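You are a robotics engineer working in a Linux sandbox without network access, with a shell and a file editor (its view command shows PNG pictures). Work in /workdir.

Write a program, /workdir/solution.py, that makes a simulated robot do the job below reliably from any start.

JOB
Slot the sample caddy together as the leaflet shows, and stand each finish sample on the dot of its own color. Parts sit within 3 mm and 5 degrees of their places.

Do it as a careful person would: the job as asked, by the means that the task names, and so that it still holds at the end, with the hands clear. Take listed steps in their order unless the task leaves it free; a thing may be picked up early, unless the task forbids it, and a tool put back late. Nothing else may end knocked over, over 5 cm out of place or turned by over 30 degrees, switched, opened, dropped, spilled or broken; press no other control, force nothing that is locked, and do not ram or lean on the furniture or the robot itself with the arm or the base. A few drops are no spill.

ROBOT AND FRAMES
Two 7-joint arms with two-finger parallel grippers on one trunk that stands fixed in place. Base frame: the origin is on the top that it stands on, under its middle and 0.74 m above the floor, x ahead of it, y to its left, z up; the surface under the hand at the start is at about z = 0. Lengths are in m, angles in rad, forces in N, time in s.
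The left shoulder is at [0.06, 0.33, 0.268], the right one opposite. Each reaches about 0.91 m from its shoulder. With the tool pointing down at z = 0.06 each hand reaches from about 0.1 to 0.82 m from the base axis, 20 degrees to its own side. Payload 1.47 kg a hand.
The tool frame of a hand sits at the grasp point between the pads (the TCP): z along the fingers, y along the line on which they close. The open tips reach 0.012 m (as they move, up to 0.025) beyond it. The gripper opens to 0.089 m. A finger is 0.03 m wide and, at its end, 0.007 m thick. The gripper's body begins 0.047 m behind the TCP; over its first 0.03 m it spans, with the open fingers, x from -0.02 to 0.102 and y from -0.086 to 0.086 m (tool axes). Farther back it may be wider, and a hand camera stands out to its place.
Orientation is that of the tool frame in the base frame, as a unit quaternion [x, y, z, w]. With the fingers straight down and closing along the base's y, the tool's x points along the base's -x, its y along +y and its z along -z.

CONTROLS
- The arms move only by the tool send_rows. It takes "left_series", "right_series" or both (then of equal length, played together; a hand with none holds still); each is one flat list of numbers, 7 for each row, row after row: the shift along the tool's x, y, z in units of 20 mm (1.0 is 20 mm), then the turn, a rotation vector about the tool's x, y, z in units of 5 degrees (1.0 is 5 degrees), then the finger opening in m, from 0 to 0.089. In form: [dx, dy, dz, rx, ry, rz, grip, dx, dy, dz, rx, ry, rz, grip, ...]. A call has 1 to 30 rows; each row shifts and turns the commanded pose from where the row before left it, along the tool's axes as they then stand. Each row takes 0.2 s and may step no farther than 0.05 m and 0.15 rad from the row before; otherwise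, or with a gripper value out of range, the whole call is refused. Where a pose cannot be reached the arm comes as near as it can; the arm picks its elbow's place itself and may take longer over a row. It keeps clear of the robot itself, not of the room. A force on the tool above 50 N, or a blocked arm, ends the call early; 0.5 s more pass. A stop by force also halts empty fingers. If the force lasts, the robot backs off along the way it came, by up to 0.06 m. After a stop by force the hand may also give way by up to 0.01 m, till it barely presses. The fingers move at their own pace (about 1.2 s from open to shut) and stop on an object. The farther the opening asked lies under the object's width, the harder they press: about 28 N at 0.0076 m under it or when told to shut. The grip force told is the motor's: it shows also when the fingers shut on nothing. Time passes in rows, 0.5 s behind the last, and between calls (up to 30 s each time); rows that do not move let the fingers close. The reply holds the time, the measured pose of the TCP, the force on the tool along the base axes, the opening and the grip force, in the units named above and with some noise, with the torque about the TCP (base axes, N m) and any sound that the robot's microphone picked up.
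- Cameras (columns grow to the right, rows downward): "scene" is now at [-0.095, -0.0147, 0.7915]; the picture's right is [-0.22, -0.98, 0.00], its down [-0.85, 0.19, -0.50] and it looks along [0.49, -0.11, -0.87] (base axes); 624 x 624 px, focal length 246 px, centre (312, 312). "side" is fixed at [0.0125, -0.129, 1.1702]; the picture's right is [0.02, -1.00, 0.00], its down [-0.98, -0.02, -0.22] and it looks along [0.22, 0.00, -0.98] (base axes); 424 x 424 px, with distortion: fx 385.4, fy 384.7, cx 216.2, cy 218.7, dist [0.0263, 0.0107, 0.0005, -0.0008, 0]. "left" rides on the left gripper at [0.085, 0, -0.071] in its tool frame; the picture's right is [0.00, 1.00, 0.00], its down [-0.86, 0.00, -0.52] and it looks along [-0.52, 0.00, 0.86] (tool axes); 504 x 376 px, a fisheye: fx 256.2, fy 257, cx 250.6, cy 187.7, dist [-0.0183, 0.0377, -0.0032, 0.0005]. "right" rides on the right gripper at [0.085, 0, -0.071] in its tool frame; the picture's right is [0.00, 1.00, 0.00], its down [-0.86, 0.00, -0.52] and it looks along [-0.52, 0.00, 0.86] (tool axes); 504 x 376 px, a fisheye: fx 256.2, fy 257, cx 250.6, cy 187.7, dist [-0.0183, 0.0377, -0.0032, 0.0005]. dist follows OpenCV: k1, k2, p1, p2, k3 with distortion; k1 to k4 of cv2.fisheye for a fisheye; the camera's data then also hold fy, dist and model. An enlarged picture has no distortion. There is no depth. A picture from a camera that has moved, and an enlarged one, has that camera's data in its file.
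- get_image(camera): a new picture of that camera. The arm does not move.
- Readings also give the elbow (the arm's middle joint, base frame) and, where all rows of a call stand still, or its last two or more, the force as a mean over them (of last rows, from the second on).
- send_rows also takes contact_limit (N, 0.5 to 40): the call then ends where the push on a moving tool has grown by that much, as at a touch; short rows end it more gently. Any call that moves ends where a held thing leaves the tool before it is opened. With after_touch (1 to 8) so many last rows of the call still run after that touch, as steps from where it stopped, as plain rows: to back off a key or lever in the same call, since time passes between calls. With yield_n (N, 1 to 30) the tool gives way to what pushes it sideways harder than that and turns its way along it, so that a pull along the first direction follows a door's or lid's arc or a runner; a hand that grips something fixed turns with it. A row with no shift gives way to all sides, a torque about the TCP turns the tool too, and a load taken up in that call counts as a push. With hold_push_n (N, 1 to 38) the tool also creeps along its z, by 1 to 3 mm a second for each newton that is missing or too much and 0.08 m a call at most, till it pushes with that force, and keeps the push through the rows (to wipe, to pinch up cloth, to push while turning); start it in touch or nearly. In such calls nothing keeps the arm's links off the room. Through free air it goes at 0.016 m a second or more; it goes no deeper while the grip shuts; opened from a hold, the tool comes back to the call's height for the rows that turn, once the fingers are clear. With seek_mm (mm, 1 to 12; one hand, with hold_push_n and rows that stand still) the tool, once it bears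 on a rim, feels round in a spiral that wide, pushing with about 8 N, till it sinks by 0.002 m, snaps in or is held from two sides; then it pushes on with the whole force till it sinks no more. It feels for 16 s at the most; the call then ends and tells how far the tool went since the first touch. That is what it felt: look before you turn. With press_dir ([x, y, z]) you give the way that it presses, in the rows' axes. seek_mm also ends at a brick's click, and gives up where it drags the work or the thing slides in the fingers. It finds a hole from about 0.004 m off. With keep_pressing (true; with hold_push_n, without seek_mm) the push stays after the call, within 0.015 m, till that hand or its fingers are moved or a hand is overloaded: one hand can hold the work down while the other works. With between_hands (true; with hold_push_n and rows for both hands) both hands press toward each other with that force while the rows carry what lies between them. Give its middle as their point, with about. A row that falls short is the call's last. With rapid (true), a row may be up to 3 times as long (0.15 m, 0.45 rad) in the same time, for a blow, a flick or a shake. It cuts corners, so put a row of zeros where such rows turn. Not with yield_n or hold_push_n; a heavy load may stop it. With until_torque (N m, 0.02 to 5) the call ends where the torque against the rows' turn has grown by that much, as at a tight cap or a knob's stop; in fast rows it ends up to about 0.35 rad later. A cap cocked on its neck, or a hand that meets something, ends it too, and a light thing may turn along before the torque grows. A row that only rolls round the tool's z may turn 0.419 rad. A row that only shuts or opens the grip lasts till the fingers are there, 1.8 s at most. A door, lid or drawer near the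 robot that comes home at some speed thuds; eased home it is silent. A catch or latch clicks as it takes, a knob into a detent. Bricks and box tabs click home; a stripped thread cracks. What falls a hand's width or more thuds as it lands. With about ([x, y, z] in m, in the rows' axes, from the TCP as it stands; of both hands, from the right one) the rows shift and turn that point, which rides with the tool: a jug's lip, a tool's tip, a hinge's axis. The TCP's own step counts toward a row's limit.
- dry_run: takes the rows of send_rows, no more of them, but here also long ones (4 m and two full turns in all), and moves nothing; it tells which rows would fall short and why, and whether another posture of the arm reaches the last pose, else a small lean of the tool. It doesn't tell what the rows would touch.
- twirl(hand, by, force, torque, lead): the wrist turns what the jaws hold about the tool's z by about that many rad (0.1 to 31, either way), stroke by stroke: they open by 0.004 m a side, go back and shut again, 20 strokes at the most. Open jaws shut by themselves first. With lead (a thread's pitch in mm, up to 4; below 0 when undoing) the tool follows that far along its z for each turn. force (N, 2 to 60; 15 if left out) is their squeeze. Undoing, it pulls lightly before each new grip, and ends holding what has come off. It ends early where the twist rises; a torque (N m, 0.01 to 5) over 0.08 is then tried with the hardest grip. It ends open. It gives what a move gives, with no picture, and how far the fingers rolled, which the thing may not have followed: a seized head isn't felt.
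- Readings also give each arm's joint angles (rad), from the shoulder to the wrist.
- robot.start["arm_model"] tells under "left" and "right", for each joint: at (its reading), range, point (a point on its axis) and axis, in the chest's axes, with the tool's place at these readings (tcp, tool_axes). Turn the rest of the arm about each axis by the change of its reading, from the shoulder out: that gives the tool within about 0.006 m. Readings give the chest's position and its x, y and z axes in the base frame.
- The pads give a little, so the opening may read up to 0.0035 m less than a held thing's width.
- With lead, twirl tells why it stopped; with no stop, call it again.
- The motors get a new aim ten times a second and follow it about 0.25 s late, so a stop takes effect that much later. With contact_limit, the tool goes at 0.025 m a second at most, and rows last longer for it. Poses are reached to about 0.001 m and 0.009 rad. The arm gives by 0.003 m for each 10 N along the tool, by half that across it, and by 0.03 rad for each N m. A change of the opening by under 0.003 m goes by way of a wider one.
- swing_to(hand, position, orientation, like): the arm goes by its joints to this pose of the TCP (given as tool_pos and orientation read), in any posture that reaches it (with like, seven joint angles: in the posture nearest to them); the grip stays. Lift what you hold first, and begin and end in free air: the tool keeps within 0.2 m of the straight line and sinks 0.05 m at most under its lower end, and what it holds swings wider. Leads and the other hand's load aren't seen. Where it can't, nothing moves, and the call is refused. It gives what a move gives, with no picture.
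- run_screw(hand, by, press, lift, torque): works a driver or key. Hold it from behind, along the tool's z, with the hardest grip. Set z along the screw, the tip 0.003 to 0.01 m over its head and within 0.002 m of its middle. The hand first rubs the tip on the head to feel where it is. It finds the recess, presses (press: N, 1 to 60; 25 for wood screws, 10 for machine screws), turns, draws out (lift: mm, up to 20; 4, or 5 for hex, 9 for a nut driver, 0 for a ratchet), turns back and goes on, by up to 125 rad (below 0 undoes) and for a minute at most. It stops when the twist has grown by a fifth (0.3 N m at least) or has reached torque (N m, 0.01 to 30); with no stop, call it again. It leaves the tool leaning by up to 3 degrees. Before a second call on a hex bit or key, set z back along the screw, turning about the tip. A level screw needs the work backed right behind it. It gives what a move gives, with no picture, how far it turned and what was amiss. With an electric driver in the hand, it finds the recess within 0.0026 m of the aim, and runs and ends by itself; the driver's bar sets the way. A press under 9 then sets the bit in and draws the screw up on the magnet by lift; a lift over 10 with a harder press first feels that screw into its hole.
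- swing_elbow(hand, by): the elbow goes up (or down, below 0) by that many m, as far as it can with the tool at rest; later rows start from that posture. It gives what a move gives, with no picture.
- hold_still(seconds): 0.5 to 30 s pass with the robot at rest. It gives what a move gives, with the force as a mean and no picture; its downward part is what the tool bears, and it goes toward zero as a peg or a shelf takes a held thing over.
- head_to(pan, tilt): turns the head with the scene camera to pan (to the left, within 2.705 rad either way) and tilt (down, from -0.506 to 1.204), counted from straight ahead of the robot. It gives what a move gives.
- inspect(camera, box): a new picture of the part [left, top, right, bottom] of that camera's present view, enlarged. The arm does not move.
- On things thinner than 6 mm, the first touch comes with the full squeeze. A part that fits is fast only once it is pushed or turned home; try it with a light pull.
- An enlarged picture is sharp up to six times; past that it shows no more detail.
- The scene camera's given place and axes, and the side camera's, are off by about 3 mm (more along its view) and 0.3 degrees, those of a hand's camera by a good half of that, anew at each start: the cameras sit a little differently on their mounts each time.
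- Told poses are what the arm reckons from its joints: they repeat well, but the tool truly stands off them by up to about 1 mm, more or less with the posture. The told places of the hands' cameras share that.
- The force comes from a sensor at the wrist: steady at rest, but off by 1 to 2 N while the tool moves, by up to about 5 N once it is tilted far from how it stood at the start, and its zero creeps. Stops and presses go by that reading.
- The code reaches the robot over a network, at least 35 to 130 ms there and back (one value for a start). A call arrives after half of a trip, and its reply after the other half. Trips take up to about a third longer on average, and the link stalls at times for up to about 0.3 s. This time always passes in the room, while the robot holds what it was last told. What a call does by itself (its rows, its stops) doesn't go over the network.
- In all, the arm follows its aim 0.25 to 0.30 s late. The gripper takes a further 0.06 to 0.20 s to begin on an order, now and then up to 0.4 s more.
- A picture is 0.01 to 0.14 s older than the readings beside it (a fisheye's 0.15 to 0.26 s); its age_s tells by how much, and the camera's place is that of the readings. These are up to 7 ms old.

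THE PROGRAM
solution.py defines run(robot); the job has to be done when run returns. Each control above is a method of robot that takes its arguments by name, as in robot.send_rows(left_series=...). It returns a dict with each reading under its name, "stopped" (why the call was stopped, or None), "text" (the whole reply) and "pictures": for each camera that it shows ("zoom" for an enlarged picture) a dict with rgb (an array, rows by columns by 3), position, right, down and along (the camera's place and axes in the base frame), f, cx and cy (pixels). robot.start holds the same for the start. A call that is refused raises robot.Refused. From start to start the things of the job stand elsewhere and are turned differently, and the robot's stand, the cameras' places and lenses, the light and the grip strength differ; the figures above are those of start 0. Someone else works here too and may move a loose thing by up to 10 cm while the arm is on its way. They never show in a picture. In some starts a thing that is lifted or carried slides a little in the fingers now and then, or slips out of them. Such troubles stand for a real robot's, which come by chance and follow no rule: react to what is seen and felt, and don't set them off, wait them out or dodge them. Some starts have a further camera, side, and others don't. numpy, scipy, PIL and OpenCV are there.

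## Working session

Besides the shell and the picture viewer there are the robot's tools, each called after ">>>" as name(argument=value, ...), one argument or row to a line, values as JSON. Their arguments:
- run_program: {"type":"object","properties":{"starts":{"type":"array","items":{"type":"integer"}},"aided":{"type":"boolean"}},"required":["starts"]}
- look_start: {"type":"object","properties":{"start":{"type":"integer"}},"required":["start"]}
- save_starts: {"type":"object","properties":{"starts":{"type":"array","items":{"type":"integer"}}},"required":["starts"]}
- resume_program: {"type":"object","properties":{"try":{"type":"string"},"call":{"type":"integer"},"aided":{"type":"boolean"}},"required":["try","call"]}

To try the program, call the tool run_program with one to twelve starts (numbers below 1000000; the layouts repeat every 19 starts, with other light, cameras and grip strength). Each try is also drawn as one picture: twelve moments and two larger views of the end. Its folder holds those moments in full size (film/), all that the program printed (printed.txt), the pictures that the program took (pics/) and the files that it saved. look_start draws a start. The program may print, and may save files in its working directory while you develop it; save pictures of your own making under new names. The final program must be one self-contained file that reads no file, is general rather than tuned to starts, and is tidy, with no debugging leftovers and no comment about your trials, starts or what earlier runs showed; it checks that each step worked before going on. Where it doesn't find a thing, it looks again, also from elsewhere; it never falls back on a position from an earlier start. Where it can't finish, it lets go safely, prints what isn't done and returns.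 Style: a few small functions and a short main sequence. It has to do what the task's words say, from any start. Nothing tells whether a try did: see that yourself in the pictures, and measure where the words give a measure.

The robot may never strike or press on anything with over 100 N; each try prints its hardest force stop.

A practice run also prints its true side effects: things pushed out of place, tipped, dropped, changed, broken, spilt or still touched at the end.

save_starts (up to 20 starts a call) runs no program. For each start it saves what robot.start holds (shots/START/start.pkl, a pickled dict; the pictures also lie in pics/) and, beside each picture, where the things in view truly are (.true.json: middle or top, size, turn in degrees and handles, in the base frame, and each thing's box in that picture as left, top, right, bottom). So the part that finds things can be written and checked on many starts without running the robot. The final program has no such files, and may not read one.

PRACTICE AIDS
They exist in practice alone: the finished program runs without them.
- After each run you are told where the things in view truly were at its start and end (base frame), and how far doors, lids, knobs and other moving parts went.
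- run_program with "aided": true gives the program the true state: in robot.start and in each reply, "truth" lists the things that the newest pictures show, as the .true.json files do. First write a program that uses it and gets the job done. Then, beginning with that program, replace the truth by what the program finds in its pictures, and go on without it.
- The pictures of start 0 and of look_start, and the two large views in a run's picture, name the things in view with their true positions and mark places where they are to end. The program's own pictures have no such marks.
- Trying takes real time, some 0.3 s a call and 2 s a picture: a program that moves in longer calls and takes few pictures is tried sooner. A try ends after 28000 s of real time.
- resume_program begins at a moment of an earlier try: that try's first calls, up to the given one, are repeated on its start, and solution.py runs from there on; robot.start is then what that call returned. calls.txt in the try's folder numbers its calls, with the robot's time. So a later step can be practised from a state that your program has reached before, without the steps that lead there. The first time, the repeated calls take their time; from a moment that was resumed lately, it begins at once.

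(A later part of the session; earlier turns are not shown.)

```bash
cd /workdir && wc -l src/*.py && cat src/p1_geometry.py && cat src/p3_arm.py
```

```text
  301 src/p1_geometry.py
  200 src/p2_vision.py
  253 src/p3_arm.py
  123 src/p4_bench.py
  228 src/p5_cell.py
  288 src/p6_work.py
  131 src/p7_job.py
 1524 total
"""Slot the sample caddy together and stand each finish sample on the dot of its own color.

The scene camera finds the bench and the parts, a hand camera measures each part and its place
by fitting their edges, and a box model of the arms keeps every move clear of the room.
A pose is a 4 x 4 matrix in the robot's base frame; lengths are in m unless marked as mm.
"""
import copy
import itertools
from contextlib import suppress
from dataclasses import dataclass, field, replace

import cv2
import numpy as np
from scipy import ndimage
from scipy.optimize import linear_sum_assignment
from scipy.sparse.csgraph import dijkstra
from scipy.spatial.transform import Rotation

MM = 0.001
DEG = np.pi / 180
RANDOM = np.random.default_rng(0)
inv, norm = np.linalg.inv, np.linalg.norm


class Failed(Exception):
    """A step did not work."""


def retry(times, step, *arguments):
    for _ in range(times - 1):
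        with suppress(Failed):
            return step(*arguments)
    return step(*arguments)


# ---------------------------------------------------------------- poses

def pose(x=0.0, y=0.0, z=0.0, rx=0.0, ry=0.0, rz=0.0):
    """A shift and a rotation vector as a pose; arrays give a stack of poses."""
    v = np.stack(np.broadcast_arrays(x, y, z, rx, ry, rz), -1).astype(float)
    T = np.tile(np.eye(4), v.shape[:-1] + (1, 1))
    T[..., :3, :3] = Rotation.from_rotvec(v[..., 3:].reshape(-1, 3)).as_matrix().reshape(v.shape[:-1] + (3, 3))
    T[..., :3, 3] = v[..., :3]
    return T


def vector(T):
    """The shift and rotation vector of a pose or a stack of poses."""
    turn = Rotation.from_matrix(T[..., :3, :3].reshape(-1, 3, 3)).as_rotvec()
    return np.concatenate([T[..., :3, 3], turn.reshape(T.shape[:-2] + (3,))], -1)


def grid(**ranges):
    """All poses whose named freedoms run from -limit to limit, each given as (limit, step)."""
    axes = [np.arange(-round(limit / step), round(limit / step) + 1) * step for limit, step in ranges.values()]
    return pose(**{name: values.ravel() for name, values in zip(ranges, np.meshgrid(*axes))})


def apply(T, points):
    return points @ np.swapaxes(T[..., :3, :3], -1, -2) + T[..., None, :3, 3]


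def unit(v):
    return v / np.maximum(norm(v, axis=-1, keepdims=True), 1e-12)


def heading(T):
    return np.arctan2(T[1, 0], T[0, 0])


def apart(A, B):
    return norm(A[..., :3, 3] - B[..., :3, 3], axis=-1)


# ---------------------------------------------------------------- boxes: what is in the way of an arm or of a view

@dataclass
class Boxes:
    """Rounded boxes: the poses of their middles, and rows of three half sizes and a radius."""
    T: np.ndarray
    size: np.ndarray

    def __getitem__(self, which):
        return Boxes(self.T[..., which, :, :], self.size[which])

    def __add__(self, other):
        return Boxes(np.concatenate([self.T, other.T], -3), np.vstack([self.size, other.size]))

    def at(self, T):
        return Boxes(T[..., None, :, :] @ self.T, self.size)

    def grown(self, by):
        return Boxes(self.T, self.size + [0, 0, 0, by])

    def lowest(self):
        return (self.T[..., 2, 3] - (abs(self.T[..., 2, :3]) * self.size[:, :3]).sum(-1) - self.size[:, 3]).min(-1)

    def hide(self, eye, points):
        """Which points lie in or behind one of the boxes, seen from the eye."""
        rays, middles = points - eye, self.T[:, :3, 3] - eye
        aside = (middles ** 2).sum(1) - np.maximum(unit(rays) @ middles.T, 0) ** 2
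        i, j = np.nonzero(aside < (norm(self.size[:, :3], axis=1) + self.size[:, 3]) ** 2)
        start, way = (np.einsum("nki,nk->ni", self.T[j, :3, :3], v) for v in (-middles[j], rays[i]))
        half = self.size[j, :3] + self.size[j, 3:]
        ends = (np.stack([-half, half]) - start) / (way + 1e-12)
        hit = (ends.min(0).max(1, initial=0) < ends.max(0).min(1, initial=1)) & (abs(start) > half).any(1)
        return np.bincount(i[hit], minlength=len(points)) > 0

    def gap(self, others, far=0.05):
        """For each of a stack of placings, at least how far these boxes are from the others."""
        local = apply(inv(others.T), self.T[:, None, :, :3, 3])
        rough = norm(np.maximum(abs(local) - others.size[:, None, :3], 0), axis=-1) - others.size[:, None, 3]
        row, j, i = np.nonzero(rough - norm(self.size[:, :3], axis=1) - self.size[:, 3] < far)
        other = np.broadcast_to(others.T, self.T.shape[:1] + others.T.shape[-3:])[row, j]
        between, a, b, gaps = inv(self.T[row, i]) @ other, self.size[i], others.size[j], []
        for T, own, foreign in ((between, a, b), (inv(between), b, a)):
            clear = abs(T[:, :3, 3]) - own[:, :3] - (abs(T[:, :3, :3]) * foreign[:, None, :3]).sum(-1)
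            gaps.append(norm(np.maximum(clear, 0), axis=1) + np.minimum(clear.max(1), 0))
        least = np.full(len(self.T), far)
        np.minimum.at(least, row, np.maximum(*gaps) - a[:, 3] - b[:, 3])
        return least


def boxes(*rows, radius=0.0):
    """Boxes from rows of x0, x1, y0, y1, z0, z1 in mm, the rounding included."""
    ends = np.reshape(rows, (-1, 3, 2)) * MM
    halves = np.maximum(np.ptp(ends, axis=2) / 2 - radius * MM, 0)
    return Boxes(pose(*ends.mean(2).T), np.c_[halves, np.full(len(ends), radius * MM)])


def beads(a, b, radius):
    """A row of balls from a to b (mm)."""
    middles = np.linspace(a, b, 1 + int(np.ceil(norm(np.subtract(a, b)) / radius)))
    return boxes(*np.repeat(middles, 2, 1) + np.tile([-radius, radius], 3), radius=radius)


def joined(several):
    return sum(several, boxes())


# ---------------------------------------------------------------- shapes of the parts

class Prism:
    """An outline (mm) in the x-y plane of `frame`, drawn out along z from `low` to `high`."""

    def __init__(self, outline, low, high, frame=np.eye(4)):
        self.outline, self.low, self.high, self.frame = np.array(outline) * MM, low * MM, high * MM, frame

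    def at(self, T):
        return Prism(self.outline / MM, self.low / MM, self.high / MM, T @ self.frame)

    def edges(self, step):
        """Rows of point, tangent and the normals of both faces."""
        sides = np.roll(self.outline, -1, 0) - self.outline
        normals = np.c_[unit(sides)[:, ::-1] * [1, -1], np.zeros(len(sides))]
        rows = []
        for i, (a, side) in enumerate(zip(self.outline, sides)):
            rows += line([*a, self.low], [*(a + side), self.low], normals[i], [0, 0, -1], step)
            rows += line([*a, self.high], [*(a + side), self.high], normals[i], [0, 0, 1], step)
            rows += line([*a, self.low], [*a, self.high], normals[i - 1], normals[i], step)
        return moved(np.array(rows), self.frame)

    def hides(self, T, eye, points):
        """Which points this solid, standing at T, hides from the eye."""
        into = inv(T @ self.frame)
        eye = apply(into, eye[None])[0]
        ray = apply(into, points) - eye
        ends = (np.array([self.low + 0.1 * MM, self.high - 0.1 * MM]) - eye[2]) / (ray[:, 2:] + 1e-12)
        enter = np.maximum(ends.min(1), 0)[:, None]
        leave = np.minimum(ends.max(1), 1 - 0.8 * MM / norm(ray, axis=1))[:, None]
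        corner = self.outline - eye[:2]
        side = np.roll(corner, -1, 0) - corner
        det = ray[:, :1] * side[:, 1] - ray[:, 1:2] * side[:, 0] + 1e-15
        along = (corner[:, 0] * side[:, 1] - corner[:, 1] * side[:, 0]) / det
        share = (corner[:, 0] * ray[:, 1:2] - corner[:, 1] * ray[:, :1]) / det
        crosses = (share >= 0) & (share < 1)
        through = (crosses & (along > enter) & (along < leave)).any(1)
        return (enter < leave)[:, 0] & (through | ((crosses & (along < enter)).sum(1) % 2 == 1))


def line(a, b, normal_a, normal_b, step):
    a, b = np.array(a), np.array(b)
    count = max(1, round(norm(b - a) / step))
    return [[a + (b - a) * (i + 0.5) / count, unit(b - a), normal_a, normal_b] for i in range(count)]


def moved(edges, T):
    out = edges @ np.swapaxes(T[..., None, :3, :3], -1, -2)
    out[..., 0, :] += T[..., None, :3, 3]
    return out


def rectangle(x0, x1, y0, y1):
    return [(x0, y0), (x1, y0), (x1, y1), (x0, y1)]


def circle(radius):
    return [(radius * np.cos(t), radius * np.sin(t)) for t in np.arange(0, 360, 10) * DEG]


def mirrored(half):
    return half + [(-x, z) for x, z in reversed(half)]


def notch(x, mouth, way):
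    """A chamfered notch in the edge at the height `mouth`, cut upward (way 1) or downward (-1)."""
    half = [(5.9, 0), (3.4, 2.5), (3.4, 25)]
    return [(x + way * side * dx, mouth + way * dz) for side, run in ((-1, half), (1, half[::-1])) for dx, dz in run]


@dataclass(eq=False)
class Shape:
    """A kind of thing: solids and marks for the cameras, boxes for the planner."""
    name: str
    solids: list
    boxes: Boxes
    step: float
    symmetry: int = 2
    marks: list = field(default_factory=list)

    def __post_init__(self):
        rows = [solid.edges(self.step) for solid in self.solids]
        for mark in self.marks:
            for a, b in zip(np.array(mark) * MM, np.roll(mark, -1, 0) * MM):
                rows.append(line([*a, 0], [*b, 0], [0, 0, 1], [0, 0, 1], self.step))
        self.edges = np.vstack(rows)
        self.turns = pose(rz=np.arange(self.symmetry) * 2 * np.pi / self.symmetry)


def core(shape, scale):
    """Points about the shape's first box, at that share of its half sizes."""
    box = shape.boxes[0]
    return apply(box.T, np.array(list(itertools.product([-scale, 0, scale], repeat=3))) * box.size[:3])


UPRIGHT = pose(rx=np.pi / 2)
SLOTS_Y = (-96, -32, 32, 96)
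SIDES_X = (55, -55)
DOTS = [(x, y) for x in (27.5, -27.5) for y in (64, 0, -64)]
BASE_TOP = 20 * MM
COMB = notch(32, 0, 1) + notch(96, 0, 1) + [(110.5, 0), (113, 2.5), (113, 50)]
TABBED = [(16, 0), (16, -8), (18, -10), (38, -10), (40, -8), (40, 0), (72, 0), (72, 47.5), (69.5, 50)]

DIVIDER = Shape("short divider", [Prism(mirrored(TABBED + notch(55, 50, -1) + notch(0, 50, -1)[:3]), -3, 3, UPRIGHT)],
                boxes((-72, 72, -3, 3, -10, 50)), 1.5 * MM)
LONG_SIDE = Shape("long side", [Prism(mirrored(COMB), -3, 3, UPRIGHT)], boxes((-113, 113, -3, 3, 0, 50)), 1.5 * MM)
HANDLE = Shape("handle panel", [Prism(mirrored(COMB + [(78, 50), (58, 115), (51, 122), (40, 125)]), -3, 3, UPRIGHT)],
               boxes((-113, 113, -3, 3, 0, 50), (-53, 53, -3, 3, 50, 125))
               + joined(boxes((-25, 0, -3, 3, 0, 72)).at(pose(rz=turn) @ pose(0.078, 0, 0.05, ry=-17 * DEG)) for turn in (0, np.pi)),
               1.5 * MM)
CLIP = Shape("corner clip", [Prism(rectangle(-11.5, 11.5, -11.5, 11.5), 0, 22)],
             boxes((-11.5, 11.5, -11.5, 11.5, 0, 22)), MM, 4)
SAMPLE = Shape("finish sample", [Prism(circle(22.5), 2, 78), Prism(circle(20.5), 70, 80)],
               joined(boxes((-16, 16, -16, 16, 0, 80)).at(pose(rz=turn * DEG)) for turn in (0, 30, 60)), 3 * MM, 12)
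SAMPLE.turns = np.vstack([SAMPLE.turns, pose(z=0.08, rx=np.pi) @ SAMPLE.turns])
BASE = Shape("base", [Prism(rectangle(-84, 84, -125, 125), -17, 0)], boxes((-84, 84, -125, 125, -20, 0)), 3 * MM,
             marks=[rectangle(x - 12.5, x + 12.5, y - 3.4, y + 3.4) for x in (-28, 28) for y in SLOTS_Y])
BOARDS = (DIVIDER, LONG_SIDE, HANDLE)
ON_SIDE = {CLIP: pose(0.011, 0, 0.0115, ry=-np.pi / 2), SAMPLE: pose(0.04, 0, 0.0225, ry=-np.pi / 2)}


@dataclass(eq=False)
class Thing:
    """A thing of some shape at the pose T, and the colors that its top has shown."""
    shape: Shape
    T: np.ndarray
    colors: list = field(default_factory=list)

    @property
    def color(self):
        return np.nanmedian(self.colors, 0)

    @property
    def boxes(self):
        return self.shape.boxes.at(self.T)

    @property
    def middle(self):
        return self.boxes.T[0, :3, 3]

    @property
    def top(self):
        """The middle of its upper side, where it rests on the mat."""
        return pose(*self.middle * [1, 1, 2])

    @property
    def is_upright(self):
        return self.T[2, 2] > 0.7


def filled_rack(name, length, width, boards):
    """A rack with boards (shape, y, z in mm) standing in it, as one shape; its first box is the rack's own."""
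    held = [Thing(shape, pose(0, y * MM, z * MM)) for shape, y, z in boards]
    solids = [Prism(rectangle(-length, length, -width, width), 0, 24)] + [board.shape.solids[0].at(board.T) for board in held]
    block = boxes((-length, length, -width, width, 0, 24))
    return Shape(name, solids, joined([block] + [board.boxes for board in held]), 3 * MM), held


RACKS = [filled_rack("divider rack", 60, 78, [(DIVIDER, y, 16) for y in (-60, -20, 20, 60)]),
         filled_rack("panel rack", 80, 63, [(LONG_SIDE, 45, 6), (LONG_SIDE, 0, 6), (HANDLE, -45, 6)])]


# ---------------------------------------------------------------- an arm: its model and its moves

# The right arm's links with all joints at zero, from the shoulder: link, from, to, radius (mm).
LINKS = [(0, (0, 0, -258), (0, 0, -258), 66), (0, (-68, 0, -228), (-68, 0, -228), 28),
         (0, (0, 0, -210), (0, 0, -110), 52),
         (1, (0, 0, -55), (0, 0, -55), 52), (1, (0, -5, 0), (0, 30, 0), 55),
         (2, (0, 90, 0), (0, 80, 80), 53), (2, (0, 40, 120), (0, 0, 160), 53),
         (3, (0, 0, 205), (52, 15, 293), 53), (3, (52, -30, 293), (52, -30, 293), 51),
         (4, (52, -80, 293), (-25, -80, 370), 51), (4, (-25, -40, 370), (-25, -40, 370), 51),
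         (4, (-25, 0, 370), (-25, 0, 465), 49), (5, (-25, -20, 505), (-25, -60, 570), 42),
         (5, (-25, -55, 605), (-25, -50, 636), 42), (6, (-25, 0, 636), (-101, 0, 625), 47),
         (6, (-101, 0, 665), (-101, 0, 705), 44)]
BODY = (boxes((-26, 26, -52, 52, -85, -47), (-33, 33, -52, 52, -125, -85), radius=8)
        + boxes((-38, 38, -50, 50, -160, -115), radius=20) + boxes((-57, -30, -14, 14, -121, -82)))
CAMERA = boxes((74, 111, -14, 14, -99, -65), (55, 80, -7, 7, -114, -88), (30, 55, -7, 7, -130, -104))
POST = (boxes((-50, 50, -50, 50, -30, 40), radius=30) + boxes((-35, 35, -30, 30, 0, 80), (-145, 78, -29, 29, 70, 112))
        + boxes((-27, 27, -18, 18, 0, 660)).at(pose(-0.017, 0, 0.1, ry=-13 * DEG))
        + boxes((-200, -125, -40, 40, 700, 860)))
WRAPS = np.arange(7) % 2 == 0


def tip_reach(opening):
    """How far the finger tips reach past the tool point."""
    return np.interp(opening, [0.024, 0.045, 0.060, 0.089], [0.025, 0.024, 0.022, 0.012])


def fingers(opening):
    pad, tip = opening / MM / 2, tip_reach(opening) / MM
    out, back = (np.interp(opening, [0.006, 0.024, 0.045, 0.060, 0.089], values)
                 for values in ([57, 65, 73, 79, 87], [-34, -38, -44, -50, -60]))
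    middle = (pad + 16 + out) / 2
    rows = np.array([(-15.5, 15.5, pad, pad + 7, tip - 9, tip), (-15.5, 15.5, pad, pad + 13, tip - 42, tip - 9),
                     (-15, 15, pad, pad + 21, -55, tip - 42), (-9, 9, pad, middle, -70, tip - 46),
                     (-8, 8, middle, out, back - 38, (tip - 46 + back) / 2)])
    return boxes(*rows, *rows * [1, 1, -1, -1, 1, 1])


def shortest_path(postures, is_free):
    """The postures, by number, that lead from the first to the second along free joint lines."""
    cost = (norm((postures[:, None] - postures) * [1, 1, 0.8, 0.8, 0.4, 0.5, 0.2], axis=-1) + 0.2) ** 1.1
    checked = set()
    for _ in range(500):
        total, towards = dijkstra(cost, indices=1, return_predecessors=True)
        if np.isinf(total[0]):
            break
        path = [0]
        while path[-1] != 1:
            path.append(towards[path[-1]])
        for i, j in set(zip(path, path[1:])) - checked:
            if not is_free(np.linspace(postures[i], postures[j], 2 + int(cost[i, j] / 0.05))):
                cost[i, j] = cost[j, i] = np.inf
                break
            checked.add((i, j))
        else:
            return path[1:]
    return []


class Arm:
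    """One arm: its kinematics, its shape and its commanded pose."""

    def __init__(self, robot, hand):
        self.robot, self.hand = robot, hand
        self.reading, self.load, self.mount = robot.start, None, np.eye(4)
        model = robot.start["arm_model"][hand]
        chest = pose(*robot.start["chest position"])
        chest[:3, :3] = np.transpose(robot.start["chest axes"])
        self.limits = np.array(model["range"]).T
        self.set_axes(unit(np.array(model["axis"]) @ chest[:3, :3].T), apply(chest, np.array(model["point"])))
        self.opening, self.aim = self.gap, pose(*self.tool[:3, 3])
        self.aim[:3, :3] = chest[:3, :3] @ Rotation.from_matrix(model["tool_axes"]).inv().as_matrix()
        self.lens = Picture(robot.start["pictures"][hand])
        self.camera = inv(self.aim) @ self.lens.T
        home = self.frames(-np.array(model["at"]))
        self.tool_home = home[7] @ self.aim
        self.set_axes(*self.joint_lines(home))
        side = np.array([1, -1 if hand == "left" else 1, 1])
        parts = [(link, beads(a * side, b * side, radius)) for link, a, b, radius in LINKS]
        self.balls = joined(part for _, part in parts).at(pose(*self.points[0]))
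        self.link = np.concatenate([[link] * len(part.size) for link, part in parts])
        self.pool = self.random_postures(4000)
        self.pool_tools = self.tool_at(self.pool)

    # kinematics

    def set_axes(self, axes, points):
        self.axes, self.points, self.twists = axes, points, np.zeros((7, 4, 4))
        self.twists[:, :3, :3] = np.cross(np.eye(3), axes[:, None])
        self.twists[:, :3, 3] = np.cross(points, axes)

    def frames(self, q):
        """How each link has moved at the joint angles q."""
        angle = q[..., None, None]
        turns = np.eye(4) + np.sin(angle) * self.twists + (1 - np.cos(angle)) * (self.twists @ self.twists)
        start = np.broadcast_to(np.eye(4), q.shape[:-1] + (4, 4))
        return np.stack(list(itertools.accumulate(np.moveaxis(turns, -3, 0), np.matmul, initial=start)), -3)

    def joint_lines(self, frames):
        axes, points = (np.einsum("...kij,kj->...ki", frames[..., :7, :3, :3], v) for v in (self.axes, self.points))
        return axes, points + frames[..., :7, :3, 3]

    def tool_at(self, q):
        return self.frames(q)[..., 7, :, :] @ self.tool_home

    def solve(self, targets, q, steps):
        """Step the postures q toward the tool poses by the least joint motion; also tell which arrived."""
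        for _ in range(steps):
            frames = self.frames(q)
            tool, (axes, points) = frames[:, 7] @ self.tool_home, self.joint_lines(frames)
            jacobian = np.concatenate([np.cross(axes, tool[:, None, :3, 3] - points), axes], -1)
            error = np.c_[(targets - tool)[..., :3, 3], vector(targets @ inv(tool))[:, 3:]]
            change = (jacobian @ np.linalg.solve(jacobian.mT @ jacobian + 1e-4 * np.eye(6), error[..., None]))[..., 0]
            q = q + change / np.maximum(1, abs(change).max(1, keepdims=True) / 0.6)
        return q, norm(error, axis=1) < 0.002

    def random_postures(self, count):
        """Postures with the elbow up and the tool about downward."""
        q = RANDOM.uniform([-2.6, -1.3, -1.3, 0.7, -0.6, -0.5, -3], [2.9, 1.1, 1.3, 2.9, 0.6, 0.5, 3], (count, 7))
        q[:, 5] += np.pi - q[:, 1] - q[:, 3]
        return q.clip(*self.limits)

    def hand_boxes(self, opening, load=None):
        """The gripper, and what it holds, in the tool's frame."""
        return BODY + CAMERA + fingers(opening) + (load.boxes if load else boxes())

    def arm_boxes(self, q):
        return Boxes(self.frames(q)[..., self.link, :, :] @ self.balls.T, self.balls.size)

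    def boxes_at(self, q, loaded=True):
        return self.arm_boxes(q) + self.hand_boxes(self.gap, self.load if loaded else None).at(self.tool_at(q))

    def sight(self, q):
        """A stand-in for the picture that the hand camera would take in the posture q."""
        picture = copy.copy(self.lens)
        picture.T = self.tool_at(q) @ self.camera
        return picture

    def clearance(self, q, hand, obstacles):
        """For each posture, how far the arm is from the obstacles, and it and its hand from itself."""
        balls = self.arm_boxes(q)
        far_end = balls[self.link > 4] + hand.at(self.tool_at(q))
        return np.minimum(balls[self.link > 1].gap(obstacles), far_end.gap(balls[self.link < 3].grown(0.006)))

    # planning

    def postures_for(self, paths, hand, obstacles, seeds=10):
        """For each path of tool poses, the best posture to start it from, and its cost (inf for none)."""
        distance = apart(paths[:, :1], self.pool_tools) + RANDOM.uniform(0, 0.12, (len(paths), len(self.pool)))
        q = self.pool[np.argsort(distance, 1)[:, :seeds]]
        q[:, 0] = self.q
        targets = np.repeat(paths, seeds, 0)
        q, good = self.solve(targets[:, 0], q.reshape(-1, 7), 14)
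        track = [np.where(WRAPS, (q + np.pi) % (2 * np.pi) - np.pi, q)]
        for step in range(1, paths.shape[1]):
            q, arrived = self.solve(targets[:, step], track[-1], 3)
            track.append(q)
            good &= arrived
        track = np.stack(track, 1)
        slack = np.minimum(track - self.limits[0], self.limits[1] - track).min((1, 2))
        motion = abs(np.diff(track, axis=1)).max(2, initial=0).sum(1)
        good &= (slack > 0.06) & (motion < 0.1 + 7 * apart(targets[:, 0], targets[:, -1]))
        gap = np.zeros(len(track))
        if good.any():
            checked = track[good][:, np.unique(np.linspace(0, paths.shape[1] - 1, 3).astype(int))]
            gap[good] = self.clearance(checked.reshape(-1, 7), hand, obstacles).reshape(len(checked), -1).min(1)
        cost = (0.06 / np.maximum(gap, MM) + 0.2 / np.clip(slack, 0.01, 0.4) + 0.5 * motion
                + 0.3 * abs(track[:, 0, [2, 4]]).sum(1) + 0.1 * norm(track[:, 0] - self.q, axis=1))
        cost = np.where(good & (gap > 8 * MM), cost, np.inf).reshape(-1, seeds)
        return track[:, 0].reshape(-1, seeds, 7)[np.arange(len(paths)), cost.argmin(1)], cost.min(1)

    def room_left(self, q, obstacles, height):
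        """For each posture, how far the arm and its hand are from the obstacles, and the hand above that height."""
        hand = self.hand_boxes(self.gap, self.load)
        placed = hand.at(self.tool_at(q))
        return np.min([self.clearance(q, hand, obstacles), placed.gap(obstacles), placed.lowest() - height], 0)

    def route(self, goal, obstacles, height):
        """Postures that lead to the goal along straight joint lines, clear of the obstacles and above that height."""
        def gaps(q):
            return self.room_left(q, obstacles, height)

        ends = np.array([self.q, goal])
        need = min(0.03, gaps(ends).min() - 2 * MM)
        for spread in (0.8, 1.2, 0.5):
            near = ends[0] + RANDOM.choice([0, 0, 0.25, 0.5, 0.75, 1, 1], (400, 1)) * (ends[1] - ends[0])
            near += RANDOM.normal(size=(400, 7)) * RANDOM.uniform(0.1, spread, (400, 1))
            nodes = np.vstack([near, self.random_postures(100)]).clip(*self.limits + [[0.1], [-0.1]])
            nodes = np.vstack([ends, nodes[gaps(nodes) > max(need, 0.02)]])
            if path := shortest_path(nodes, lambda q: gaps(q).min() >= need):
                return nodes[path]
        raise Failed(f"the {self.hand} arm finds no free way")

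    # readings and moves

    @property
    def q(self):
        return np.array(self.reading[f"{self.hand}_joint angles"])

    @property
    def gap(self):
        return self.reading[f"{self.hand}_finger_gap"]

    @property
    def tool(self):
        turn = Rotation.from_quat(self.reading[f"{self.hand}_orientation"]).as_rotvec()
        return pose(*self.reading[f"{self.hand}_tool_pos"], *turn)

    def call(self, control, **arguments):
        try:
            self.reading = getattr(self.robot, control)(**arguments)
        except self.robot.Refused as refusal:
            raise Failed(f"{control} was refused: {refusal}") from None
        return self.reading

    def swing(self, q):
        """Go to the posture q along the straight joint line, in legs that keep the tool's way flat."""
        way = self.tool_at(np.linspace(self.q, q, 11))
        bulge = way[:, :3, 3] - np.linspace(way[0, :3, 3], way[-1, :3, 3], 11)
        if norm(bulge, axis=1).max() > 0.15 or way[:, 2, 3].min() < way[[0, -1], 2, 3].min() - 0.03:
            self.swing((self.q + q) / 2)
            return self.swing(q)
        for _ in range(2):
            self.call("swing_to", hand=self.hand, position=way[-1, :3, 3].tolist(), like=q.tolist(),
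                      orientation=Rotation.from_matrix(way[-1, :3, :3]).as_quat().tolist())
            self.aim = way[-1]
            if self.reading["stopped"] or apart(self.aim, self.tool) > 5 * MM:
                self.aim = self.tool
                raise Failed(f"the {self.hand} arm did not arrive: {self.reading['stopped']}")
            if apart(self.arm_boxes(q).T, self.arm_boxes(self.q).T).max() < 0.01:
                return

    def move(self, *targets, opening=None, step=0.03, **options):
        """Go through the tool poses in straight lines. Returns why the move was stopped, if it was."""
        self.opening = self.opening if opening is None else opening
        rows = []
        for target in targets or [self.aim]:
            change = vector(inv(self.aim) @ target)
            count = int(np.clip(np.ceil(max(norm(change[:3]) / step, norm(change[3:]) / 0.13)), 1, 30 // max(1, len(targets))))
            way = self.aim @ pose(*np.outer(change, np.linspace(0, 1, count + 1)))
            rows += [[*row, self.opening] for row in vector(inv(way[:-1]) @ way[1:]) / np.repeat([0.02, 5 * DEG], 3)]
            self.aim = target
        self.call("send_rows", **{f"{self.hand}_series": np.ravel(rows).tolist()}, **options)
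        if self.reading["stopped"] or apart(self.aim, self.tool) > 3 * MM:
            self.aim = self.tool
        return self.reading["stopped"]


    def press(self, rows, **options):
        """Press straight down with a steady force for some rows, then ease off."""
        if not self.move(*[self.aim] * rows, hold_push_n=10, press_dir=(-self.aim[2, :3]).tolist(), **options):
            self.aim = pose(z=-0.004) @ self.tool
            self.move(pose(z=0.004) @ self.aim)
```

```bash
cd /workdir && cat src/p6_work.py && cat src/p7_job.py
```

```text
# ---------------------------------------------------------------- planning a grip

@dataclass
class Grip:
    """The tool's pose in a thing's frame, the thing's width between the pads, and the opening to take it with."""
    T: np.ndarray
    width: float
    opening: float

    @property
    def release(self):
        return min(self.width + 7 * MM, self.opening)


def grips(width, opening, rows, frame=np.eye(4)):
    """Grips from rows of the finger tips' x and z in the frame and the tool's lean, all in mm and degrees."""
    tool = DOWN @ pose(z=-tip_reach(width * MM))
    return [Grip(frame @ pose(x * MM, 0, z * MM, ry=lean * DEG) @ tool, width * MM, opening * MM) for x, z, lean in rows]


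@dataclass
class Handling:
    """How high above its seat a kind of part can first touch and is past all rims, and its grips, best first."""
    entry: float
    inside: float
    grips: list


LEANS = (0, 15, -15, 30, -30, 45, -45)
HANDLING = {
    DIVIDER: Handling(0.01, 0.005, grips(6, 24, [(0, 20, 0), (0, 22, -15), (0, 22, 15)])),
    LONG_SIDE: Handling(0.05, 0.005, grips(6, 24, [(-64, 22, 0), (-64, 33, -25), (-67, 32, -20), (-64, 33, -35)])),
    HANDLE: Handling(0.05, 0.005, grips(6, 24, [(-25, 95, 0), (-10, 97, -15)])),
    CLIP: Handling(0.012, 0.006, grips(23, 33, [(0, 14, lean) for lean in LEANS[:5]] + [(3, 14, 45), (-3, 14, -45)]
                                       + [(x, 14, lean) for x in (7, -7) for lean in LEANS]
                                       + [(3, 7, 135), (-3, 7, -135), (3, 11, 90), (-3, 11, -90)])
                   + grips(22, 32, [(0, 3, 0)], pose(z=0.011) @ UPRIGHT)),
    SAMPLE: Handling(0.06, 0.02, grips(45, 55, [(0, 63, lean) for lean in LEANS[:5]] + [(-5, 52, 45), (5, 52, -45)]
                                       + [(0, 63, 45), (0, 63, -45), (-8, 40, 90)])
                     + grips(80, 89, [(0, 0, 0)], pose(z=0.04) @ UPRIGHT))}


@dataclass
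class Way:
    """How an arm gets to a grip of a thing at T: from a posture at hovering height down a straight line."""
    cost: float
    thing: Thing = None
    arm: Arm = None
    grip: Grip = None
    T: np.ndarray = None
    posture: np.ndarray = None
    seats: np.ndarray = None

    @property
    def back(self):
        return upward(self.thing.shape, self.T, self.grip.T)

    def tool(self, height=0.0):
        """The tool's pose at that height above the grip, on this way to the thing as it was last measured."""
        return shifted(self.thing.T @ self.grip.T, height * self.back)


def upward(shape, poses, grip):
    """The way back from a grip, for each m of height: along the tool for a thing on the mat, else straight up."""
    along = (poses @ grip)[..., :3, 2]
    return np.where(shape.boxes.at(poses).lowest()[..., None] < 3 * MM, along / along[..., 2:], [0, 0, 1])


def shifted(T, shift):
    return pose(*np.moveaxis(shift, -1, 0)) @ T


def ways_in(cell, arm, thing, poses, grip):
    """For a thing at each of the poses, the tool's way from hovering height to the grip, and the room left on it."""
    hand, tools = arm.hand_boxes(grip.opening), poses @ grip.T
    rise = HOVER - np.minimum(thing.shape.boxes.at(poses).lowest(), hand.at(tools).lowest())
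    paths = shifted(tools[:, None], (upward(thing.shape, poses, grip.T) * rise[:, None])[:, None] * np.linspace([1], [0], 9))
    gaps = hand.at(paths.reshape(-1, 4, 4)).gap(cell.obstacles(arm, but=thing))
    return paths, gaps.reshape(len(paths), -1).min(1)


def best_way(cell, arm, thing, poses, grip):
    """The best of those ways, chosen more freely after setbacks; its cost is infinite where there is none."""
    poses = poses[((poses @ grip.T)[:, 2, 2] < -0.6) & (abs((poses @ grip.T)[:, 2, 1]) < 0.3)]
    if not len(poses):
        return Way(np.inf)
    paths, gaps = ways_in(cell, arm, thing, poses, grip)
    free, hand = np.flatnonzero(gaps > 0.5 * MM), arm.hand_boxes(grip.opening)
    if not len(free):
        return Way(np.inf)
    q, cost = arm.postures_for(paths[free], hand, cell.obstacles(arm, but=thing))
    aloof = hand.at(paths[free].reshape(-1, 4, 4)).gap(cell.room(arm) + arm.balls[arm.link < 1])
    cost += 0.01 / gaps[free] + np.interp(aloof.reshape(len(free), -1).min(1), [0.008, 0.02, 0.028], [80, 8, 0])
    cost += RANDOM.uniform(0, 4 * cell.setbacks, len(free))
    return Way(cost.min(), thing, arm, grip, poses[free[cost.argmin()]], q[cost.argmin()])


def plan(cell, thing, seats):
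    """The best way to take a thing so that it can be put at one of the seats (in the base's frame)."""
    best = Way(np.inf)
    for rank, grip in enumerate(HANDLING[thing.shape].grips):
        for arm in cell.arms:
            way = best_way(cell, arm, thing, thing.T @ thing.shape.turns, grip)
            if way.cost < best.cost:
                way.cost += best_way(cell, arm, thing, cell.base.T @ seats, replace(grip, opening=grip.release)).cost
                way.cost += 2 * rank ** 0.8 + (arm not in cell.out)
                best = min(best, way, key=lambda way: way.cost)
        if best.cost < 2 * rank ** 0.8 + 14:
            break
    return replace(best, seats=seats)


# ---------------------------------------------------------------- taking and placing

def measure(cell, pictures, thing, span):
    """Fit a thing that should lie within `span` of where it was last seen; else it is no longer known."""
    turn, place = 12 * DEG * (thing.shape is CLIP or not thing.is_upright), pose(*thing.middle, rz=heading(thing.T))
    near = grid(x=(span * (3 if thing.shape in BOARDS else 1), 2 * MM), y=(span, 2 * MM), rz=(turn, 6 * DEG))
    views = [cell.view(picture, but=thing) for picture in pictures]
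    fit = track(views, thing.shape, thing.T, place @ near @ inv(place) @ thing.T, level_doubt(thing.T, 3, 5, slack=0.2))
    if fit.score < 0.6:
        cell.loose.remove(thing)
        cell.scan(pictures[-1])
        raise Failed(f"the {thing.shape.name} is not where it was")
    thing.T = fit.T
    if thing.shape is CLIP and (seen := clip_attitude(*views[-1], thing))[:3, 2] @ thing.T[:3, 2] < 0.7:
        thing.T = seen
        raise Failed("the corner clip lies on another face")


def feel(arm, *targets):
    """Go gently through free air."""
    if arm.move(*targets, contact_limit=6) or apart(arm.tool, targets[-1]) > 3 * MM:
        raise Failed(f"the {arm.hand} hand is held up on its way")


def rise(arm, back):
    """Draw the hand back to hovering height, along `back`."""
    height = HOVER - arm.hand_boxes(arm.gap, arm.load).at(arm.aim).lowest()
    if height > 5 * MM:
        arm.move(shifted(arm.aim, back * height))


def holds(way):
    return abs(way.arm.gap - way.grip.width) < 3 * MM


def between_pads(T, nominal):
    """A held thing's pose T in the tool's frame, as far as flat pads let it differ from the nominal one."""
    return pose(*vector(T @ inv(nominal)) * [1, 0, 1, 0, 1, 0]) @ nominal


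def take(cell, way):
    """Measure a thing from above, a board also from one side, then take it and lift it."""
    arm, thing = way.arm, way.thing
    thing.T = way.T
    cell.travel(arm, way.posture)
    hover = arm.aim
    aside = 0.1 * np.sign((inv(hover) @ cell.base.T)[1, 3]) * (thing.shape in BOARDS)
    arm.move(hover @ pose(y=aside), opening=way.grip.opening)
    pictures = [cell.look(arm)]
    measure(cell, pictures, thing, 0.01)
    cell.scan(pictures[0])
    if ways_in(cell, arm, thing, thing.T[None], way.grip)[1] < 0:
        raise Failed(f"something is in the way of the {thing.shape.name}")
    if aside:
        arm.move(hover)
    try:
        feel(arm, way.tool(0.045))
        measure(cell, pictures + [cell.look(arm)], thing, 0.004)
        feel(arm, way.tool(0.04), way.tool())
        arm.move(opening=0)
        if not holds(way):
            arm.move(opening=way.grip.opening)
            raise Failed(f"the fingers did not close on the {thing.shape.name}")
        arm.load = Thing(thing.shape, between_pads(inv(arm.tool) @ thing.T, inv(way.grip.T)))
        cell.loose.remove(thing)
    finally:
        rise(arm, way.back)


def corners_apart(shape, A, B):
    return norm(apply(A, core(shape, 1)) - apply(B, core(shape, 1)), axis=1).max()


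def measure_held(arm, pictures):
    """The held thing's pose in the tool's frame. The two pictures tell whether it has slid in the fingers."""
    shape, held, tool = arm.load.shape, arm.load.T, pictures[0].T @ inv(arm.camera @ arm.mount)
    views = [(picture, picture.screens) for picture in pictures]
    if shape in BOARDS:
        slides = pose(z=0.02) @ grid(x=(0.01, 0.002), z=(0.022, 0.002), ry=(18 * DEG, 1.5 * DEG)) @ pose(z=-0.02)
        fit = track(views, shape, tool @ held, tool @ slides @ held, doubt(1.5, 0.5, 1.5, 0.4, 1.5, 0.4))
    else:
        slides = pose(z=-0.008) @ grid(z=(0.008, 0.001))
        fit = track(views, shape, tool @ held, slides @ tool @ held, doubt(0, 0.5, 1.5, 0.4, 0, 0.4))
    if fit.share < 0.5 and shape in BOARDS:
        raise Failed(f"the {shape.name} is not seen well in the fingers")
    seen = between_pads(inv(tool) @ fit.T, held)
    if fit.share > 0.72 and corners_apart(shape, seen, held) > 3 * MM:
        arm.load.T = seen
    return inv(tool) @ refine(views[:1], shape, tool @ arm.load.T, doubt(0.1, 0.5, 0.05, 0.4, 0.05, 0.4), 1.5 * MM).T


def line_up(cell, way, seat):
    """The tool pose that puts the held thing at the seat; the caddy is measured in the same picture as the thing."""
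    arm, before = way.arm, cell.base.T
    pictures, base = cell.look_twice(arm, arm.tool @ arm.load.T)
    if not holds(way):
        raise Failed(f"the {arm.load.shape.name} has left the fingers")
    grip, goal = replace(way.grip, T=inv(measure_held(arm, pictures))), base @ seat
    if apart(goal, before @ seat) > 0.015:
        raise Failed("the caddy has been moved")
    if ways_in(cell, arm, arm.load, goal[None], grip)[1] < -2 * MM:
        raise Failed(f"the {arm.load.shape.name} is held too badly to be put in")
    return goal @ grip.T


def lower(way, home):
    """Lower the held thing to its seat; where it stays on a rim, feel round for the way in."""
    arm, shape, how = way.arm, way.thing.shape, HANDLING[way.thing.shape]

    def is_above(height):
        return arm.tool[2, 3] - home[2, 3] > height and holds(way)

    arm.move(pose(z=how.entry + 0.002) @ home, pose(z=-0.006) @ home, contact_limit=8)
    if is_above(2.5 * MM):
        arm.press(15)
    if is_above(how.inside):
        arm.press(1, seek_mm=3)
    lag = (home - arm.tool)[:2, 3]
    if shape is SAMPLE and not is_above(how.inside) and norm(lag) > 0.8 * MM:
        arm.move(pose(z=0.005) @ arm.aim, pose(*lag, 0.005) @ arm.aim)
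        arm.move(pose(z=-0.011) @ arm.aim, contact_limit=8)
    if is_above(how.inside) or not holds(way):
        raise Failed(f"the {shape.name} does not go in")


def let_go(cell, way):
    way.arm.move(opening=way.grip.release)
    way.arm.load = None
    cell.loose.append(way.thing)


def put(cell, taken):
    """Carry the held thing over one of its seats, line it up, push it home and let go."""
    arm, thing = taken.arm, taken.thing
    if not holds(taken):
        raise Failed(f"the {thing.shape.name} has left the fingers")
    way = best_way(cell, arm, thing, cell.base.T @ taken.seats, Grip(inv(arm.load.T), taken.grip.width, taken.grip.release))
    if np.isinf(way.cost):
        raise Failed(f"the {thing.shape.name} cannot be brought to its place")
    cell.travel(arm, way.posture)
    seat = inv(cell.base.T) @ way.T
    try:
        feel(arm, shifted(line_up(cell, way, seat), (HANDLING[thing.shape].entry + 0.006) * way.back))
        lower(way, line_up(cell, way, seat))
        thing.T = cell.base.T @ seat
        let_go(cell, way)
    finally:
        rise(arm, way.back)


def put_back(cell, way):
    """Set the held thing down where it was taken from or, with no way back, right below the hand."""
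    arm = way.arm
    with suppress(Failed):
        cell.travel(arm, way.posture)
        feel(arm, way.tool(0.08), way.tool(0.003))
    if holds(way):
        arm.move(pose(z=-0.004 - arm.load.boxes.at(arm.aim).lowest()) @ arm.aim, contact_limit=6)
    let_go(cell, way)
    rise(arm, way.back)


def carry(cell, way):
    """Take a thing and put it at one of its seats. If that fails, it is put back, or looked for if it has fallen."""
    take(cell, way)
    try:
        retry(4, put, cell, way)
    except Failed:
        if holds(way):
            put_back(cell, way)
        else:
            way.arm.load = None
            cell.loose.insert(0, way.thing)
        raise


# ---------------------------------------------------------------- the job

@dataclass
class Place:
    """Where a part belongs, in the base's frame; a sample's place has the color of its dot."""
    shape: Shape
    T: np.ndarray
    color: np.ndarray = None


def leaflet_places():
    """The places in the order of the leaflet's steps."""
    return ([Place(DIVIDER, pose(0, y * MM)) for y in SLOTS_Y]
            + [Place(LONG_SIDE, pose(x * MM, rz=np.pi / 2)) for x in SIDES_X] + [Place(HANDLE, pose(rz=np.pi / 2))]
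            + [Place(CLIP, pose(x * MM, y * MM, 38 * MM)) for x in SIDES_X for y in (96, -96)]
            + [Place(SAMPLE, pose(x * MM, y * MM)) for x, y in DOTS])


def all_found(cell, places):
    return all(cell.count(place.shape) >= sum(other.shape is place.shape for other in places) for place in places)


def prepare(cell, places):
    """Find the room and the base, calibrate the cameras, read the dots' colors and find the parts."""
    cell.find_room()
    base = cell.base
    close_up = cell.zoom(base.T)
    pictures = [picture for arm in cell.arms for picture in cell.calibrate(arm)]
    cell.find_racks(pictures)
    cell.survey(lambda: all_found(cell, places), pictures)
    cell.calibrate_scene(close_up)
    for place in places:
        if place.shape is SAMPLE:
            place.color = np.nanmedian([disc_color(*cell.view(picture, but=base), base.T @ place.T) for picture in pictures], 0)


def parts_for(cell, places):
    """The loose things that could fill the first place; samples are paired with the dots by their colors."""
    things = [thing for thing in cell.loose if thing.shape is places[0].shape]
    if places[0].shape is not SAMPLE:
        return things
    change = np.array([[thing.color - place.color for thing in things] for place in places])
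    change -= 0.7 * change.mean(-1, keepdims=True)
    return [things[linear_sum_assignment((change ** 2).sum(-1))[1][0]]]


def free_spots(cell):
    """Seats on the mat near the caddy, with room all round."""
    spots = cell.ground[10:-10:8, 10:-10:8].reshape(-1, 3)
    room = Boxes(pose(*spots.T)[:, None] @ pose(z=0.05), np.zeros((1, 4))).gap(
        cell.things() + cell.room(cell.arms[0]) + cell.room(cell.arms[1]), far=0.11)
    best = spots[np.argsort(norm(spots - cell.base.T[:3, 3], axis=1) - 10 * room)[:4]]
    return inv(cell.base.T) @ (pose(*best.T)[:, None] @ pose(rz=np.arange(8) * np.pi / 4)).reshape(-1, 4, 4)


def detours(cell, thing, seats):
    """Ways to carry a thing, or a small one beside it, to a free spot first: upright or, if it has fallen, on its side."""
    spots = free_spots(cell)
    for other in [other for other in cell.loose if other.shape not in BOARDS and apart(other.T, thing.T) < 0.2]:
        way = plan(cell, other, spots)
        if other is not thing:
            cell.loose.remove(other)
            way.cost += plan(cell, thing, seats if thing.is_upright else spots).cost
            cell.loose.append(other)
        yield replace(way, cost=way.cost + 30)
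    if not thing.is_upright:
        way = plan(cell, thing, spots @ ON_SIDE[thing.shape])
        yield replace(way, cost=way.cost + 90)


def next_way(cell, things, seats):
    """The way to carry one of the things to one of the seats or, where that is much harder, a detour."""
    ways = []
    for thing in things:
        ways.append(plan(cell, thing, seats) if thing.is_upright else Way(np.inf))
        if ways[-1].cost < 40:
            return ways[-1]
    way = min([*ways, *detours(cell, things[0], seats)], key=lambda way: way.cost)
    if np.isinf(way.cost):
        raise Failed(f"no grip serves for the {things[0].shape.name}")
    return way


def is_seated(cell, arm, thing):
    """Whether a thing is seen at the seat where it was just put, at first or second sight; else it is loose."""
    seat, is_board = inv(cell.base.T) @ thing.T, thing.shape in BOARDS
    near = pose(z=0.006 * is_board) @ grid(x=(0.006, 0.002), y=(0.006, 0.002), z=(0.006 * is_board, 0.002))
    spread = doubt(1.5, 1.5, 1.5, 1, 1, 1) if is_board else doubt(1.5, 1.5, 0, 0, 0, 1)
    for again in (False, True):
        if again:
            arm.move(arm.aim @ pose(z=-0.03, rz=0.6))
        pictures, base = cell.look_twice(arm, thing.T)
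        fit = track([cell.view(picture, but=thing) for picture in pictures], thing.shape, base @ seat, base @ seat @ near, spread)
        if fit.share > 0.5 and apart(fit.T, base @ seat) < 3.2 * MM:
            thing.T = cell.base.T @ seat
            return True
    thing.T = fit.T
    return False


def fill(cell, places):
    """Put the right part into the first of the places, trying again where something goes wrong."""
    place = places[0]
    seats, trouble = place.T @ place.shape.turns, f"the {place.shape.name} does not stay in its place"
    for cell.setbacks in range(12):
        cell.survey(lambda: all_found(cell, places))
        try:
            way = next_way(cell, parts_for(cell, places), seats)
            carry(cell, way)
            if way.seats is seats and is_seated(cell, way.arm, way.thing):
                cell.loose.remove(way.thing)
                return cell.caddy.append(way.thing)
        except Failed as failure:
            trouble = str(failure)
    raise Failed(trouble)


def run(robot):
    cell, places = Cell(robot), leaflet_places()
    try:
        retry(3, prepare, cell, places)
        while places:
            fill(cell, places)
            places.pop(0)
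    except Failed as failure:
        print(f"Stopped: {failure}. Not placed: {', '.join(place.shape.name for place in places)}.")
    for arm in cell.arms:
        with suppress(Failed):
            cell.park(arm)
```

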